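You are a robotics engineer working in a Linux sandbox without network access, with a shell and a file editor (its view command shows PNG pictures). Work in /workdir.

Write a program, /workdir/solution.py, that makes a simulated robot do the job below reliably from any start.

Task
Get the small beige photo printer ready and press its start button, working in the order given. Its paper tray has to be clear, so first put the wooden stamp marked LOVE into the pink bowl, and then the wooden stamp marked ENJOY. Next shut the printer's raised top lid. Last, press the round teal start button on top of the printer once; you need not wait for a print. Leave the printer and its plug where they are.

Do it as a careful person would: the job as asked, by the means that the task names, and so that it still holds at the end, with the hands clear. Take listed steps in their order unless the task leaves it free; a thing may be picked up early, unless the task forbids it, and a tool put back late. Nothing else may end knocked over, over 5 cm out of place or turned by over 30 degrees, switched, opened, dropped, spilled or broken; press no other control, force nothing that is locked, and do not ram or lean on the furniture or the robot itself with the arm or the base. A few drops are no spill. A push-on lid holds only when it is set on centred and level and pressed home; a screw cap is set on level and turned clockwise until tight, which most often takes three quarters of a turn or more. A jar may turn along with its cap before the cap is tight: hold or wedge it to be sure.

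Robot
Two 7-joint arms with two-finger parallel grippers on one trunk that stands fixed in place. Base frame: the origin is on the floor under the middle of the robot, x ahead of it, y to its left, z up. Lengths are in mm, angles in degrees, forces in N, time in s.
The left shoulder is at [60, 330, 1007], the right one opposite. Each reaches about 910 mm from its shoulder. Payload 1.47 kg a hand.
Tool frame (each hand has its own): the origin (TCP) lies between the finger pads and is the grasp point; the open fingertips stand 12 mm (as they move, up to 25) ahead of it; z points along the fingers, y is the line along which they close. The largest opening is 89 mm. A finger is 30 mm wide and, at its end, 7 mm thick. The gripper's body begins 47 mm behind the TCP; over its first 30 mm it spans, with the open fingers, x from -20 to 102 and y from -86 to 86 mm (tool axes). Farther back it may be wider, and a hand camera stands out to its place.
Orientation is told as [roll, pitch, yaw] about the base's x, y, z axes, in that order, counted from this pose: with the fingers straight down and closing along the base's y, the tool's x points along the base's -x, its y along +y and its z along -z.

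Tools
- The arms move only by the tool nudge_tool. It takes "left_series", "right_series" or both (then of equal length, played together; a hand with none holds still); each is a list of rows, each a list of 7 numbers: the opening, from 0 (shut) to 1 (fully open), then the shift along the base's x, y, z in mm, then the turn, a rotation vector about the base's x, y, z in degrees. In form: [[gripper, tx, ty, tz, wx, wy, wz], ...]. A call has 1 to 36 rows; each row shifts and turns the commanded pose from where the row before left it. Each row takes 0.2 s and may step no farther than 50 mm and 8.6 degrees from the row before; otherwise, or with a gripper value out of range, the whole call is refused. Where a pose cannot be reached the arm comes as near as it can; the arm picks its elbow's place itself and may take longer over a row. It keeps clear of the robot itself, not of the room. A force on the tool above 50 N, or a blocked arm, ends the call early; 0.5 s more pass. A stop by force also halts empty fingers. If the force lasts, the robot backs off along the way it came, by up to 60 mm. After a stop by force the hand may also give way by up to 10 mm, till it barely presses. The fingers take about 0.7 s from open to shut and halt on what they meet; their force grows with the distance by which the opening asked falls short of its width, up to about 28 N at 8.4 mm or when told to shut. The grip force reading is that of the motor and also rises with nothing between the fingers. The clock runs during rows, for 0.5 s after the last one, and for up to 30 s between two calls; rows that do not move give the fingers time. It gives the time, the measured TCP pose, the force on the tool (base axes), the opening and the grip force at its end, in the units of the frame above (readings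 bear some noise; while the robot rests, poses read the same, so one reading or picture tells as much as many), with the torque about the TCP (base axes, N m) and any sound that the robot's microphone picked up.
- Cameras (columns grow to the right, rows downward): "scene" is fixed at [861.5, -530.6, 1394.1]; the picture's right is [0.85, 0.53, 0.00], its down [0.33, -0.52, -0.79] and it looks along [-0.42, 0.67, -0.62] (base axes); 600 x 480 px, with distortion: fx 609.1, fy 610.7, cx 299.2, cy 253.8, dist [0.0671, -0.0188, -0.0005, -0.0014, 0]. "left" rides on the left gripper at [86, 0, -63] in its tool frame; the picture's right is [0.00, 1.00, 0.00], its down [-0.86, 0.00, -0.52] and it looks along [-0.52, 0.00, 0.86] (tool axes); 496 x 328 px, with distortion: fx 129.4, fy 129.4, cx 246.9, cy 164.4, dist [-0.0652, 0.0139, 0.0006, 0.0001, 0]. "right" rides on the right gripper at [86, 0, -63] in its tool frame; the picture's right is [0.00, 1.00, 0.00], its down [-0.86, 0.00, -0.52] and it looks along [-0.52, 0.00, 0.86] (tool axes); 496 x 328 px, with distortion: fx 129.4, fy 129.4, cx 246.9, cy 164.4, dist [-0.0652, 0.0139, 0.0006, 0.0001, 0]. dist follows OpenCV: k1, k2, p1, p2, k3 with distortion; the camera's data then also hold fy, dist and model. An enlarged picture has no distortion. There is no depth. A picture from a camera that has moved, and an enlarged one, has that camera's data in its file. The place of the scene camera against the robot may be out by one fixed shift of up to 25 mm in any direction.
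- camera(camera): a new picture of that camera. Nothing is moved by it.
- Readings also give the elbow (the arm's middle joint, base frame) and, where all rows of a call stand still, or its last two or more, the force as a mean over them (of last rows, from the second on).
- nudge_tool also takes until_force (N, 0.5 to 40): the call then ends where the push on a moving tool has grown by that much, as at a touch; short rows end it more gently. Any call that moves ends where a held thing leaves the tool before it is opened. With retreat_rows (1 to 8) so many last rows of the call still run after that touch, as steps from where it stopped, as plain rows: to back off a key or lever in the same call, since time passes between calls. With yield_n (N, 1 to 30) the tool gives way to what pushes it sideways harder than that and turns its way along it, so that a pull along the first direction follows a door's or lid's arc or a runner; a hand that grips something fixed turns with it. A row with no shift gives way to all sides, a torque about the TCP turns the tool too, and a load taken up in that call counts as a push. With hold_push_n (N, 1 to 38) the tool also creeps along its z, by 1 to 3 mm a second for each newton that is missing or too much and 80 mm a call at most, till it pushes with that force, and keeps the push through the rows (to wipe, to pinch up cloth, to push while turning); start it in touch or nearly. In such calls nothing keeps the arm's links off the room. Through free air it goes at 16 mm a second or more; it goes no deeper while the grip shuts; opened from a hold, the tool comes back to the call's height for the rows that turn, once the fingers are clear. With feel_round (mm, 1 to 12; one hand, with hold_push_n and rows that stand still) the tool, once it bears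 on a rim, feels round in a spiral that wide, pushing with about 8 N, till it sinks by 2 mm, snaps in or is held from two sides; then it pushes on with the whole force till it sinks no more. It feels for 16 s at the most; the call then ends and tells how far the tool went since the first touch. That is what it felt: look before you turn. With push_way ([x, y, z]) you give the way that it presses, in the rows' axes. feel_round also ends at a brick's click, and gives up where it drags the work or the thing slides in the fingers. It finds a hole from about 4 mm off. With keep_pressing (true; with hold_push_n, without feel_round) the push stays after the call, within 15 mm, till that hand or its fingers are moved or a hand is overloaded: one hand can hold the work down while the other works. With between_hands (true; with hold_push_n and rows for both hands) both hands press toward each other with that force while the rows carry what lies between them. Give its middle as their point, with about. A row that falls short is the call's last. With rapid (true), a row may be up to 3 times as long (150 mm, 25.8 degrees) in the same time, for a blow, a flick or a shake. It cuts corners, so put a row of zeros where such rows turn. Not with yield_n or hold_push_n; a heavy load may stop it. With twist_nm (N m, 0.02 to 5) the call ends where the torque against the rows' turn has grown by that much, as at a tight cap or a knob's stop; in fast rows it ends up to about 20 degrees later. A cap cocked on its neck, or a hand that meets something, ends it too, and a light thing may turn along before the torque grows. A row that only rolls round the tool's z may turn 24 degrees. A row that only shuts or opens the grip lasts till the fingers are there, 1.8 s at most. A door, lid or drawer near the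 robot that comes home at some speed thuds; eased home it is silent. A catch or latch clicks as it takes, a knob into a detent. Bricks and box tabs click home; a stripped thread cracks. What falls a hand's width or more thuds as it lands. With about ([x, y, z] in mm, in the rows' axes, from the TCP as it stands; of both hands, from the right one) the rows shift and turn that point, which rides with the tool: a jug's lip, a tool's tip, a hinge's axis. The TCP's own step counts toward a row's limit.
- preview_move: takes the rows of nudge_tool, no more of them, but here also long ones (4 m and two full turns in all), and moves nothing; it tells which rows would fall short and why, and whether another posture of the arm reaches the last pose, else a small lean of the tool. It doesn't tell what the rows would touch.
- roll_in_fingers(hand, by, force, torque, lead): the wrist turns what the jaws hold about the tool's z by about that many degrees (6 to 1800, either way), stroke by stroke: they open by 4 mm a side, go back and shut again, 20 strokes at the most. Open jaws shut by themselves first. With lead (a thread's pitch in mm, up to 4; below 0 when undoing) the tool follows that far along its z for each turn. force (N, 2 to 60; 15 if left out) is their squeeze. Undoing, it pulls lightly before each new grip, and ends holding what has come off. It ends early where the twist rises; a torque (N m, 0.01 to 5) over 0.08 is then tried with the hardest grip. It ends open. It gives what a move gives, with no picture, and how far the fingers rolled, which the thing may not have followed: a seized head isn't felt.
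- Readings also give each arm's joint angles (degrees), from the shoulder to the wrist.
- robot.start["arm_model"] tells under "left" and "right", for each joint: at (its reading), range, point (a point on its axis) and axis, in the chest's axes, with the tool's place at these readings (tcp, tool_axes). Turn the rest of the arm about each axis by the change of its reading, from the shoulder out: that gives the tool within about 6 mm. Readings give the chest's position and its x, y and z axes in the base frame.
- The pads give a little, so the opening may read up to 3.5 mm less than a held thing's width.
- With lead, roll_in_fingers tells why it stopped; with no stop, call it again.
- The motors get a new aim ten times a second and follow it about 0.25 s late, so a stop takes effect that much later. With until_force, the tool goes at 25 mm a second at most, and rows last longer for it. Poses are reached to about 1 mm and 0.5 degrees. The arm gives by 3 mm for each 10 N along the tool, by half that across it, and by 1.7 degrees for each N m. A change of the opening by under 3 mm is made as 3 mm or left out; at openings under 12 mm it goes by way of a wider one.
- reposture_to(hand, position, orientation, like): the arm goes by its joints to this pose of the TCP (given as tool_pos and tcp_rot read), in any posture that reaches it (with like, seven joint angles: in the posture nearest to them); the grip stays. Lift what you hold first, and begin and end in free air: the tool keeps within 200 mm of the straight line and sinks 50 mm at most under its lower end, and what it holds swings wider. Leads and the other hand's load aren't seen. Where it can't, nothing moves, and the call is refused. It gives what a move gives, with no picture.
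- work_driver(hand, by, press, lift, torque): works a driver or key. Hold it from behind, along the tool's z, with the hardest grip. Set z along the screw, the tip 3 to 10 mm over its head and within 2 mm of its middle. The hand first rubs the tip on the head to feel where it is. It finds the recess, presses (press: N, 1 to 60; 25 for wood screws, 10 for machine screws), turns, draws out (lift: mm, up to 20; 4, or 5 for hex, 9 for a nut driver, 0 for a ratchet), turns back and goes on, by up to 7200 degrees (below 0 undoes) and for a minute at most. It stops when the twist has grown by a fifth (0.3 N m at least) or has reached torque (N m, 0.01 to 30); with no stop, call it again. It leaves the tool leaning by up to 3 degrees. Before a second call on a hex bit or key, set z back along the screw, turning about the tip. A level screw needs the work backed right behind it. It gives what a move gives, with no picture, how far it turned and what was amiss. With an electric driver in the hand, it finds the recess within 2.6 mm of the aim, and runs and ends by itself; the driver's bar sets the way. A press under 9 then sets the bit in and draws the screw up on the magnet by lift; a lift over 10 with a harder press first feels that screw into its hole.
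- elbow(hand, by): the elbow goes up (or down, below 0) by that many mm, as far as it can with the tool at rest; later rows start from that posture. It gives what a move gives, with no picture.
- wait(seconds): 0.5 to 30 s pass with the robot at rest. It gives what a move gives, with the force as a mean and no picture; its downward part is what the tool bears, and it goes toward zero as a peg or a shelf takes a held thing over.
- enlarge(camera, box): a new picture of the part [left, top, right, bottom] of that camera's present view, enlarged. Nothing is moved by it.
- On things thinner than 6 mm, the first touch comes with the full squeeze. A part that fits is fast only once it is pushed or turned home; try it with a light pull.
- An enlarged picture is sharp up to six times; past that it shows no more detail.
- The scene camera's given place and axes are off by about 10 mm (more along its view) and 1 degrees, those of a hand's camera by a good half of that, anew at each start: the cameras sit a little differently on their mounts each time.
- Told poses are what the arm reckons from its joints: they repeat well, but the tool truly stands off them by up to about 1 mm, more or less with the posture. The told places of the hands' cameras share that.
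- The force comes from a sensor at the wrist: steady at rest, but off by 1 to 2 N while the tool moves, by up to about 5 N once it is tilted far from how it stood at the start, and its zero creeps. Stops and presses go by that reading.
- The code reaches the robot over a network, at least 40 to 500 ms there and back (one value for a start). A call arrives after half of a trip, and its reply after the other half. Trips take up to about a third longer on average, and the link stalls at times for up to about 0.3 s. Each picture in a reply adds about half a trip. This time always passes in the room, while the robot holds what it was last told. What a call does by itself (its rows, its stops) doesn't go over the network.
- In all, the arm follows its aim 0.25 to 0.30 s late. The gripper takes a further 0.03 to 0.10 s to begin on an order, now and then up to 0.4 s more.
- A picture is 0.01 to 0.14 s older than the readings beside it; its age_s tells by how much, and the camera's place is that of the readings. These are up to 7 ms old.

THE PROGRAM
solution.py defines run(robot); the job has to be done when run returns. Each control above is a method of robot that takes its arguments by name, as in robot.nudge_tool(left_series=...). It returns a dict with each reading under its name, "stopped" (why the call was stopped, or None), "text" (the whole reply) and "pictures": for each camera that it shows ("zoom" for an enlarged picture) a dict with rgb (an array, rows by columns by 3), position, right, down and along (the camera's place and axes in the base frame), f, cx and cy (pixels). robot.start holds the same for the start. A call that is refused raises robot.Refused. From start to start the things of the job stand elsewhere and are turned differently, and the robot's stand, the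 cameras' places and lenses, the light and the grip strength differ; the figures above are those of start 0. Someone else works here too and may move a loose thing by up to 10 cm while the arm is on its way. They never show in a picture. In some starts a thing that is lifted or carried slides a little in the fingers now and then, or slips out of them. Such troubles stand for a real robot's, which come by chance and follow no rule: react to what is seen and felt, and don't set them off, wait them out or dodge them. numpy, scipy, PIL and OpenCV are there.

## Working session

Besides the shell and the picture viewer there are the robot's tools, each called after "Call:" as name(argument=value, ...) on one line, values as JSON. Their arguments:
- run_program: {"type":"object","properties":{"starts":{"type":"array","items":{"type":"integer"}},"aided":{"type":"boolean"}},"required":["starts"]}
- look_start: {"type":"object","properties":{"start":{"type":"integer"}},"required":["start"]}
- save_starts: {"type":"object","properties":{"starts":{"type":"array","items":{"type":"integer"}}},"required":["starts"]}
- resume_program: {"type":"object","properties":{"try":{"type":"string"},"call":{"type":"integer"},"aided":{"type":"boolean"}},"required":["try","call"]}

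Start 0 reads:
t: 0.0
left_tool_pos: [368.5, 131.7, 1081.4]
left_tcp_rot: [0.1, 0.0, 0.0]
left_ft_force: [0.0, 0.0, 0.0]
left_torque: [0.0, 0.0, 0.0]
left_gripper_width: 88.7
left_finger_force: 0.1
left_joint angles: [54.0, -22.7, -17.0, 119.4, -6.6, 82.6, -140.9]
left_elbow: [32.8, 393.0, 1296.9]
right_tool_pos: [342.7, -188.9, 1126.7]
right_tcp_rot: [0.0, 0.1, 0.0]
right_ft_force: [0.0, 0.0, 0.0]
right_torque: [0.0, 0.0, 0.0]
right_gripper_width: 88.7
right_finger_force: 0.2
right_joint angles: [64.5, -34.4, -25.1, 117.9, -13.9, 93.9, -137.6]
right_elbow: [26.0, -453.9, 1275.9]
chest position: [0.2, 0.3, 1007.1]
chest axes: [[1.0, -0.0002, 0.0], [0.0002, 1.0, 0.0], [0.0, 0.0, 1.0]]
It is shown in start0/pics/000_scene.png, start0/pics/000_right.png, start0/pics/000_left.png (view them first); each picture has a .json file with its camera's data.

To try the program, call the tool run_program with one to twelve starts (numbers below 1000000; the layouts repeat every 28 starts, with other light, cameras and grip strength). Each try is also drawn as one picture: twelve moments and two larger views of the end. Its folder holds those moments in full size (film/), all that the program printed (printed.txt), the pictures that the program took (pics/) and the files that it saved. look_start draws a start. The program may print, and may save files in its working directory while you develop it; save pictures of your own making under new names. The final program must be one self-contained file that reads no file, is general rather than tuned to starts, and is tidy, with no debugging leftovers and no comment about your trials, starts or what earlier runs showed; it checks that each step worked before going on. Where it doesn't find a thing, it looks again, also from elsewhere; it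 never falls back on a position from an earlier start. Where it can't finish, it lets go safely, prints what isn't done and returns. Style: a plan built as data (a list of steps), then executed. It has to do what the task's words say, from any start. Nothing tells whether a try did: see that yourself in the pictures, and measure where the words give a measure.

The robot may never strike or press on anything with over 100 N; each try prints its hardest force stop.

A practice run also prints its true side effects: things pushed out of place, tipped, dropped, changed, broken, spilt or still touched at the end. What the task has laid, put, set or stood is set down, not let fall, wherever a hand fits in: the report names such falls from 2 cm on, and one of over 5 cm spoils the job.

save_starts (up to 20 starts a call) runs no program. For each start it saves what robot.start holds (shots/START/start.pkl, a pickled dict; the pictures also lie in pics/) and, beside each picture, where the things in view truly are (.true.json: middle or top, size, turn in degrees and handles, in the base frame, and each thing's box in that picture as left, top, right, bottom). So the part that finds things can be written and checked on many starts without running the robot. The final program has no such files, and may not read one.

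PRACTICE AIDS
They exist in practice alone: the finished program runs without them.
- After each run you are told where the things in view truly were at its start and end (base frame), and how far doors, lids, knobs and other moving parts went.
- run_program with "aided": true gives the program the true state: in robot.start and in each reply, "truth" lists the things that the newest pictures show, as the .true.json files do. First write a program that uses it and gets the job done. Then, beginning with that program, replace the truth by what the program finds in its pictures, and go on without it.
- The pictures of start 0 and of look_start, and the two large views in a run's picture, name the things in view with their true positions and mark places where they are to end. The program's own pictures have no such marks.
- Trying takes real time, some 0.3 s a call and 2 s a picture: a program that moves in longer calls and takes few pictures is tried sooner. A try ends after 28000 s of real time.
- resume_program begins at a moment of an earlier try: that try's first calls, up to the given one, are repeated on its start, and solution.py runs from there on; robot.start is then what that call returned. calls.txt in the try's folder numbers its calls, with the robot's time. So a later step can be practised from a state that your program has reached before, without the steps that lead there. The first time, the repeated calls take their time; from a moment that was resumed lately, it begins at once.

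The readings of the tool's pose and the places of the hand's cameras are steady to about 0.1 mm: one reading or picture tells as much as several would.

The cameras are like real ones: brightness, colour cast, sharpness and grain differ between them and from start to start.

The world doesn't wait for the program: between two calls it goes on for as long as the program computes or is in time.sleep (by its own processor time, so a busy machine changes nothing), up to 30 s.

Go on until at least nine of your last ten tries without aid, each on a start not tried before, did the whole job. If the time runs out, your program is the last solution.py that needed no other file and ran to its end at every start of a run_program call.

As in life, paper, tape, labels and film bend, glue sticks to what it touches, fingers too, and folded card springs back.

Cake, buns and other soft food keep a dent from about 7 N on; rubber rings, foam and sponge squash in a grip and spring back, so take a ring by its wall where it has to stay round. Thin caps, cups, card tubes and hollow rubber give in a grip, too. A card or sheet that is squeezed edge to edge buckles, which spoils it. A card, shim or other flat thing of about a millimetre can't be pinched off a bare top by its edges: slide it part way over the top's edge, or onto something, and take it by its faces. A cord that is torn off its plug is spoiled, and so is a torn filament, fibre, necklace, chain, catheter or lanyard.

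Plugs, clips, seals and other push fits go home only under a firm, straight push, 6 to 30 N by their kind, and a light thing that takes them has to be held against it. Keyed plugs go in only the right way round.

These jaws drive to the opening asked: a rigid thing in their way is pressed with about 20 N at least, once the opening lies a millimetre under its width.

```bash
cd /workdir; ls -laR . | head -50; cat start0/pics/*.json; nproc; python3 -V
```

```text
.:
total 16
drwxr-xr-x  4 agent agent 4096 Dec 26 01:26 .
drwxr-xr-x 22 root  root  4096 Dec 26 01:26 ..
drwxr-xr-x  2 agent agent 4096 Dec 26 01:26 pics
drwxr-xr-x  3 agent agent 4096 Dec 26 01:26 start0

./pics:
total 8
drwxr-xr-x 2 agent agent 4096 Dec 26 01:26 .
drwxr-xr-x 4 agent agent 4096 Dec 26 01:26 ..

./start0:
total 12
drwxr-xr-x 3 agent agent 4096 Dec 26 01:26 .
drwxr-xr-x 4 agent agent 4096 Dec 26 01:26 ..
drwxr-xr-x 2 agent agent 4096 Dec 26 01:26 pics

./start0/pics:
total 808
drwxr-xr-x 2 agent agent   4096 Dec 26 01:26 .
drwxr-xr-x 3 agent agent   4096 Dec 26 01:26 ..
-rw-r--r-- 1 agent agent    271 Jan  1  1970 000_left.json
-rw-r--r-- 1 agent agent 212133 Jan  1  1970 000_left.png
-rw-r--r-- 1 agent agent    272 Jan  1  1970 000_right.json
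-rw-r--r-- 1 agent agent 243527 Jan  1  1970 000_right.png
-rw-r--r-- 1 agent agent    276 Jan  1  1970 000_scene.json
-rw-r--r-- 1 agent agent 344465 Jan  1  1970 000_scene.png
{"position": [282.2, 131.9, 1144.5], "right": [0.0007, 1.0, 0.0032], "down": [0.8563, -0.0022, 0.5165], "along": [0.5166, 0.0024, -0.8563], "f": 129.4, "cx": 246.9, "cy": 164.4, "fy": 129.4, "dist": [-0.0652, 0.0139, 0.0006, 0.0001, 0], "model": "radial", "age_s": 0.022}{"position": [256.5, -189.0, 1190.4], "right": [0.0001, 1.0, 0.0013], "down": [0.8565, -0.0008, 0.5161], "along": [0.5161, 0.0011, -0.8565], "f": 129.4, "cx": 246.9, "cy": 164.4, "fy": 129.4, "dist": [-0.0652, 0.0139, 0.0006, 0.0001, 0], "model": "radial", "age_s": 0.033}{"position": [861.5, -530.6, 1394.1], "right": [0.8478, 0.5303, 0.0], "down": [0.3263, -0.5216, -0.7883], "along": [-0.4181, 0.6683, -0.6153], "f": 609.1, "cx": 299.2, "cy": 253.8, "fy": 610.7, "dist": [0.0671, -0.0188, -0.0005, -0.0014, 0], "model": "radial", "age_s": 0.081}2
Python 3.13.15
```

View /workdir/start0/pics/000_scene.png

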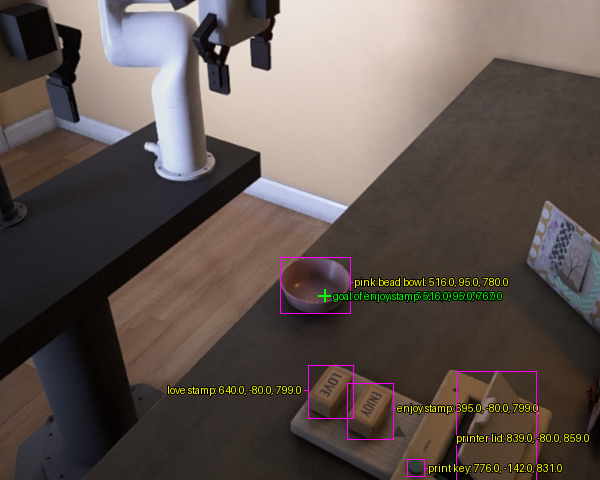

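View /workdir/start0/pics/000_right.png

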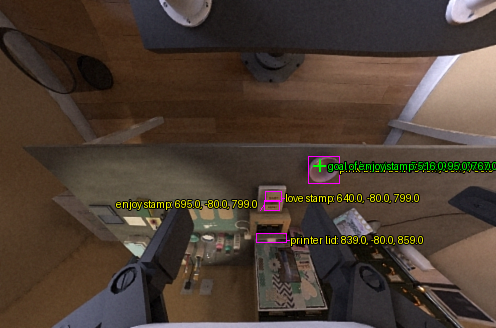

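View /workdir/start0/pics/000_left.png

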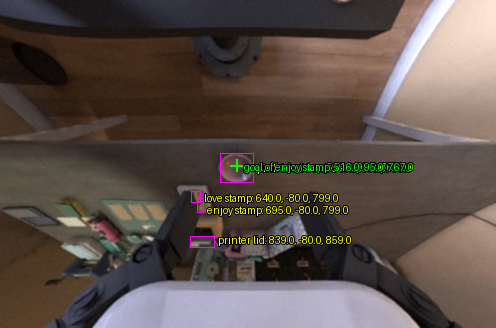

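Call:
save_starts(starts=[0,1,2,3,4,5,6,7,8,9,10,11,12,13,14,15,16,17,18,19])

```text
shots/0: start.pkl, pics/000_scene.true.json, pics/000_right.true.json, pics/000_left.true.json
shots/1: start.pkl, pics/000_scene.true.json, pics/000_right.true.json, pics/000_left.true.json
shots/2: start.pkl, pics/000_scene.true.json, pics/000_right.true.json, pics/000_left.true.json
shots/3: start.pkl, pics/000_scene.true.json, pics/000_right.true.json, pics/000_left.true.json
shots/4: start.pkl, pics/000_scene.true.json, pics/000_right.true.json, pics/000_left.true.json
shots/5: start.pkl, pics/000_scene.true.json, pics/000_right.true.json, pics/000_left.true.json
shots/6: start.pkl, pics/000_scene.true.json, pics/000_right.true.json, pics/000_left.true.json
shots/7: start.pkl, pics/000_scene.true.json, pics/000_right.true.json, pics/000_left.true.json
shots/8: start.pkl, pics/000_scene.true.json, pics/000_right.true.json, pics/000_left.true.json
shots/9: start.pkl, pics/000_scene.true.json, pics/000_right.true.json, pics/000_left.true.json
shots/10: start.pkl, pics/000_scene.true.json, pics/000_right.true.json, pics/000_left.true.json
shots/11: start.pkl, pics/000_scene.true.json, pics/000_right.true.json, pics/000_left.true.json
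shots/12: start.pkl, pics/000_scene.true.json, pics/000_right.true.json, pics/000_left.true.json
shots/13: start.pkl, pics/000_scene.true.json, pics/000_right.true.json, pics/000_left.true.json
shots/14: start.pkl, pics/000_scene.true.json, pics/000_right.true.json, pics/000_left.true.json
shots/15: start.pkl, pics/000_scene.true.json, pics/000_right.true.json, pics/000_left.true.json
shots/16: start.pkl, pics/000_scene.true.json, pics/000_right.true.json, pics/000_left.true.json
shots/17: start.pkl, pics/000_scene.true.json, pics/000_right.true.json, pics/000_left.true.json
shots/18: start.pkl, pics/000_scene.true.json, pics/000_right.true.json, pics/000_left.true.json
shots/19: start.pkl, pics/000_scene.true.json, pics/000_right.true.json, pics/000_left.true.json
```

Call:
save_starts(starts=[20,21,22,23,24,25,26,27])

```text
shots/20: start.pkl, pics/000_scene.true.json, pics/000_right.true.json, pics/000_left.true.json
shots/21: start.pkl, pics/000_scene.true.json, pics/000_right.true.json, pics/000_left.true.json
shots/22: start.pkl, pics/000_scene.true.json, pics/000_right.true.json, pics/000_left.true.json
shots/23: start.pkl, pics/000_scene.true.json, pics/000_right.true.json, pics/000_left.true.json
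shots/24: start.pkl, pics/000_scene.true.json, pics/000_right.true.json, pics/000_left.true.json
shots/25: start.pkl, pics/000_scene.true.json, pics/000_right.true.json, pics/000_left.true.json
shots/26: start.pkl, pics/000_scene.true.json, pics/000_right.true.json, pics/000_left.true.json
shots/27: start.pkl, pics/000_scene.true.json, pics/000_right.true.json, pics/000_left.true.json
```

```bash
cd /workdir; ls shots/0 shots/0/pics; cat shots/0/pics/000_scene.true.json; echo; cat shots/0/pics/000_right.true.json; echo; python3 -c "
import pickle
d=pickle.load(open('shots/0/start.pkl','rb'))
for k,v in d.items():
    if k=='pictures':
        for c,p in v.items():
            print(c,{a:(b if a!='rgb' else b.shape) for a,b in p.items()})
    else: print(k,repr(v))
"; pip list 2>/dev/null
```

```text
shots/0:
pics
start.pkl

shots/0/pics:
000_left.json
000_left.png
000_left.true.json
000_right.json
000_right.png
000_right.true.json
000_scene.json
000_scene.png
000_scene.true.json
{"time_s": 0.0, "things": [{"name": "love stamp", "centre": [640.0, -80.0, 799.0], "size": [58.0, 34.0, 28.0], "yaw": -90.0, "tilt": 0, "foot_top_z": [785.0, 813.0], "box": [308, 365, 353, 418]}, {"name": "pink bead bowl", "centre": [516.0, 95.0, 780.0], "size": [108.0, 105.0, 41.0], "yaw": -46.0, "tilt": 0, "foot_top_z": [760.0, 801.0], "box": [280, 257, 350, 313]}, {"name": "enjoy stamp", "centre": [695.0, -80.0, 799.0], "size": [58.0, 34.0, 28.0], "yaw": -90.0, "tilt": 0, "foot_top_z": [785.0, 813.0], "box": [347, 383, 393, 439]}, {"name": "printer lid", "centre": [839.0, -80.0, 859.0], "handles": [[821.0, -80.0, 888.0]], "moves": "turns", "axis": [0.0, 1.0, 0.0], "pivot": [866.0, -80.0, 831.0], "now": 44.7, "shut_open": [0.0, 100.0], "box": [456, 371, 536, 511]}, {"name": "print key", "centre":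 [776.0, -142.0, 831.0], "handles": [[776.0, -142.0, 834.0]], "moves": "slides", "axis": [0.0, 0.0, -1.0], "now": -0.0, "shut_open": [0.0, 3.0], "box": [407, 459, 424, 476]}]}
{"time_s": 0.0, "things": [{"name": "love stamp", "centre": [640.0, -80.0, 799.0], "size": [58.0, 34.0, 28.0], "yaw": -90.0, "tilt": 0, "foot_top_z": [785.0, 813.0], "box": [265, 191, 281, 201]}, {"name": "pink bead bowl", "centre": [516.0, 95.0, 780.0], "size": [108.0, 105.0, 41.0], "yaw": -46.0, "tilt": 0, "foot_top_z": [760.0, 801.0], "box": [308, 156, 339, 183]}, {"name": "enjoy stamp", "centre": [695.0, -80.0, 799.0], "size": [58.0, 34.0, 28.0], "yaw": -90.0, "tilt": 0, "foot_top_z": [785.0, 813.0], "box": [264, 200, 279, 210]}, {"name": "printer lid", "centre": [839.0, -80.0, 859.0], "handles": [[821.0, -80.0, 888.0]], "moves": "turns", "axis": [0.0, 1.0, 0.0], "pivot": [866.0, -80.0, 831.0], "now": 44.7, "shut_open": [0.0, 100.0], "box": [256, 233, 286, 242]}, {"name": "print key", "centre": [776.0, -142.0, 831.0], "handles": [[776.0, -142.0, 834.0]], "moves": "slides", "axis": [0.0, 0.0, -1.0], "now": -0.0, "shut_open": [0.0, 3.0]}]}
stopped None
text 't: 0.0\nleft_tool_pos: [368.5, 131.7, 1081.4]\nleft_tcp_rot: [0.1, 0.0, 0.0]\nleft_ft_force: [0.0, 0.0, 0.0]\nleft_torque: [0.0, 0.0, 0.0]\nleft_gripper_width: 88.7\nleft_finger_force: 0.1\nleft_joint angles: [54.0, -22.7, -17.0, 119.4, -6.6, 82.6, -140.9]\nleft_elbow: [32.8, 393.0, 1296.9]\nright_tool_pos: [342.7, -188.9, 1126.7]\nright_tcp_rot: [0.0, 0.1, 0.0]\nright_ft_force: [0.0, 0.0, 0.0]\nright_torque: [0.0, 0.0, 0.0]\nright_gripper_width: 88.7\nright_finger_force: 0.2\nright_joint angles: [64.5, -34.4, -25.1, 117.9, -13.9, 93.9, -137.6]\nright_elbow: [26.0, -453.9, 1275.9]\nchest position: [0.2, 0.3, 1007.1]\nchest axes: [[1.0, -0.0002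, 0.0], [0.0002, 1.0, 0.0], [0.0, 0.0, 1.0]]'
t 0.0
left_tool_pos [368.5, 131.7, 1081.4]
left_tcp_rot [0.1, 0.0, 0.0]
left_ft_force [0.0, 0.0, 0.0]
left_torque [0.0, 0.0, 0.0]
left_gripper_width 88.7
left_finger_force 0.1
left_joint angles [54.0, -22.7, -17.0, 119.4, -6.6, 82.6, -140.9]
left_elbow [32.8, 393.0, 1296.9]
right_tool_pos [342.7, -188.9, 1126.7]
right_tcp_rot [0.0, 0.1, 0.0]
right_ft_force [0.0, 0.0, 0.0]
right_torque [0.0, 0.0, 0.0]
right_gripper_width 88.7
right_finger_force 0.2
right_joint angles [64.5, -34.4, -25.1, 117.9, -13.9, 93.9, -137.6]
right_elbow [26.0, -453.9, 1275.9]
chest position [0.2, 0.3, 1007.1]
chest axes [[1.0, -0.0002, 0.0], [0.0002, 1.0, 0.0], [0.0, 0.0, 1.0]]
scene {'position': array([ 861.5, -530.6, 1394.1]), 'right': array([0.8478, 0.5303, 0.    ]), 'down': array([ 0.3263, -0.5216, -0.7883]), 'along': array([-0.4181,  0.6683, -0.6153]), 'f': 609.1, 'cx': 299.2, 'cy': 253.8, 'fy': 610.7, 'dist': array([ 0.0671, -0.0188, -0.0005, -0.0014,  0.    ]), 'model': 'radial', 'age_s': 0.081, 'rgb': (480, 600, 3)}
right {'position': array([ 256.5, -189. , 1190.4]), 'right': array([1.0e-04, 1.0e+00, 1.3e-03]), 'down': array([ 8.565e-01, -8.000e-04,  5.161e-01]), 'along': array([ 0.5161,  0.0011, -0.8565]), 'f': 129.4, 'cx': 246.9, 'cy': 164.4, 'fy': 129.4, 'dist': array([-0.0652,  0.0139,  0.0006,  0.0001,  0.    ]), 'model': 'radial', 'age_s': 0.033, 'rgb': (328, 496, 3)}
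left {'position': array([ 282.2,  131.9, 1144.5]), 'right': array([7.0e-04, 1.0e+00, 3.2e-03]), 'down': array([ 0.8563, -0.0022,  0.5165]), 'along': array([ 0.5166,  0.0024, -0.8563]), 'f': 129.4, 'cx': 246.9, 'cy': 164.4, 'fy': 129.4, 'dist': array([-0.0652,  0.0139,  0.0006,  0.0001,  0.    ]), 'model': 'radial', 'age_s': 0.022, 'rgb': (328, 496, 3)}
arm_model {'left': {'at': [54.05, -22.74, -17.01, 119.4, -6.62, 82.57, -140.88], 'range': [[-175.0, 175.0], [-116.0, 118.0], [-175.0, 175.0], [-3.0, 181.0], [-175.0, 175.0], [-95.0, 178.0], [-175.0, 175.0]], 'point': [[60.0, 330.0, 0.0], [60.0, 330.0, 0.0], [-6.5, 421.7, 270.2], [33.1, 393.2, 289.6], [309.8, 179.4, 321.2], [309.8, 179.4, 321.2], [368.7, 131.6, 224.1]], 'axis': [[0.0, 0.0, -1.0], [0.8095, 0.5871, 0.0], [0.227, -0.3129, -0.9222], [0.6156, 0.7799, -0.1131], [-0.7689, 0.6259, 0.1307], [0.6314, 0.7754, 0.0012], [0.0003, -0.0018, 1.0]], 'slides': [False, False, False, False, False, False, False], 'tcp': [368.7, 131.8, 74.3], 'tool_axes': [[-1.0, 0.0006, 0.0003], [0.0006, 1.0, 0.0018], [-0.0003, 0.0018, -1.0]]}, 'right': {'at': [64.5, -34.42, -25.11, 117.87, -13.86, 93.86, -137.57], 'range': [[-175.0, 175.0], [-116.0, 118.0], [-175.0, 175.0], [-3.0, 181.0], [-175.0, 175.0], [-95.0, 178.0], [-175.0, 175.0]], 'point': [[60.0, -330.0, 0.0], [60.0, -330.0, 0.0], [-11.3, -479.5, 241.7], [25.7, -453.7, 268.6], [286.8, -240.3, 366.5], [286.8, -240.3, 366.5], [342.8, -189.0, 269.5]], 'axis': [[0.0, 0.0, 1.0], [-0.9026, 0.4305, 0.0], [-0.2433, -0.5102, 0.8249], [-0.6666, 0.7057, 0.2398], [0.7366, 0.673, 0.0669], [-0.6746, 0.7382, 0.0008], [-0.0009, 0.0003, -1.0]], 'slides': [False, False, False, False, False, False, False], 'tcp': [342.7, -189.0, 119.7], 'tool_axes': [[-1.0, 0.0001, 0.0009], [0.0001, 1.0, 0.0003], [-0.0009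, 0.0003, -1.0]]}}
```

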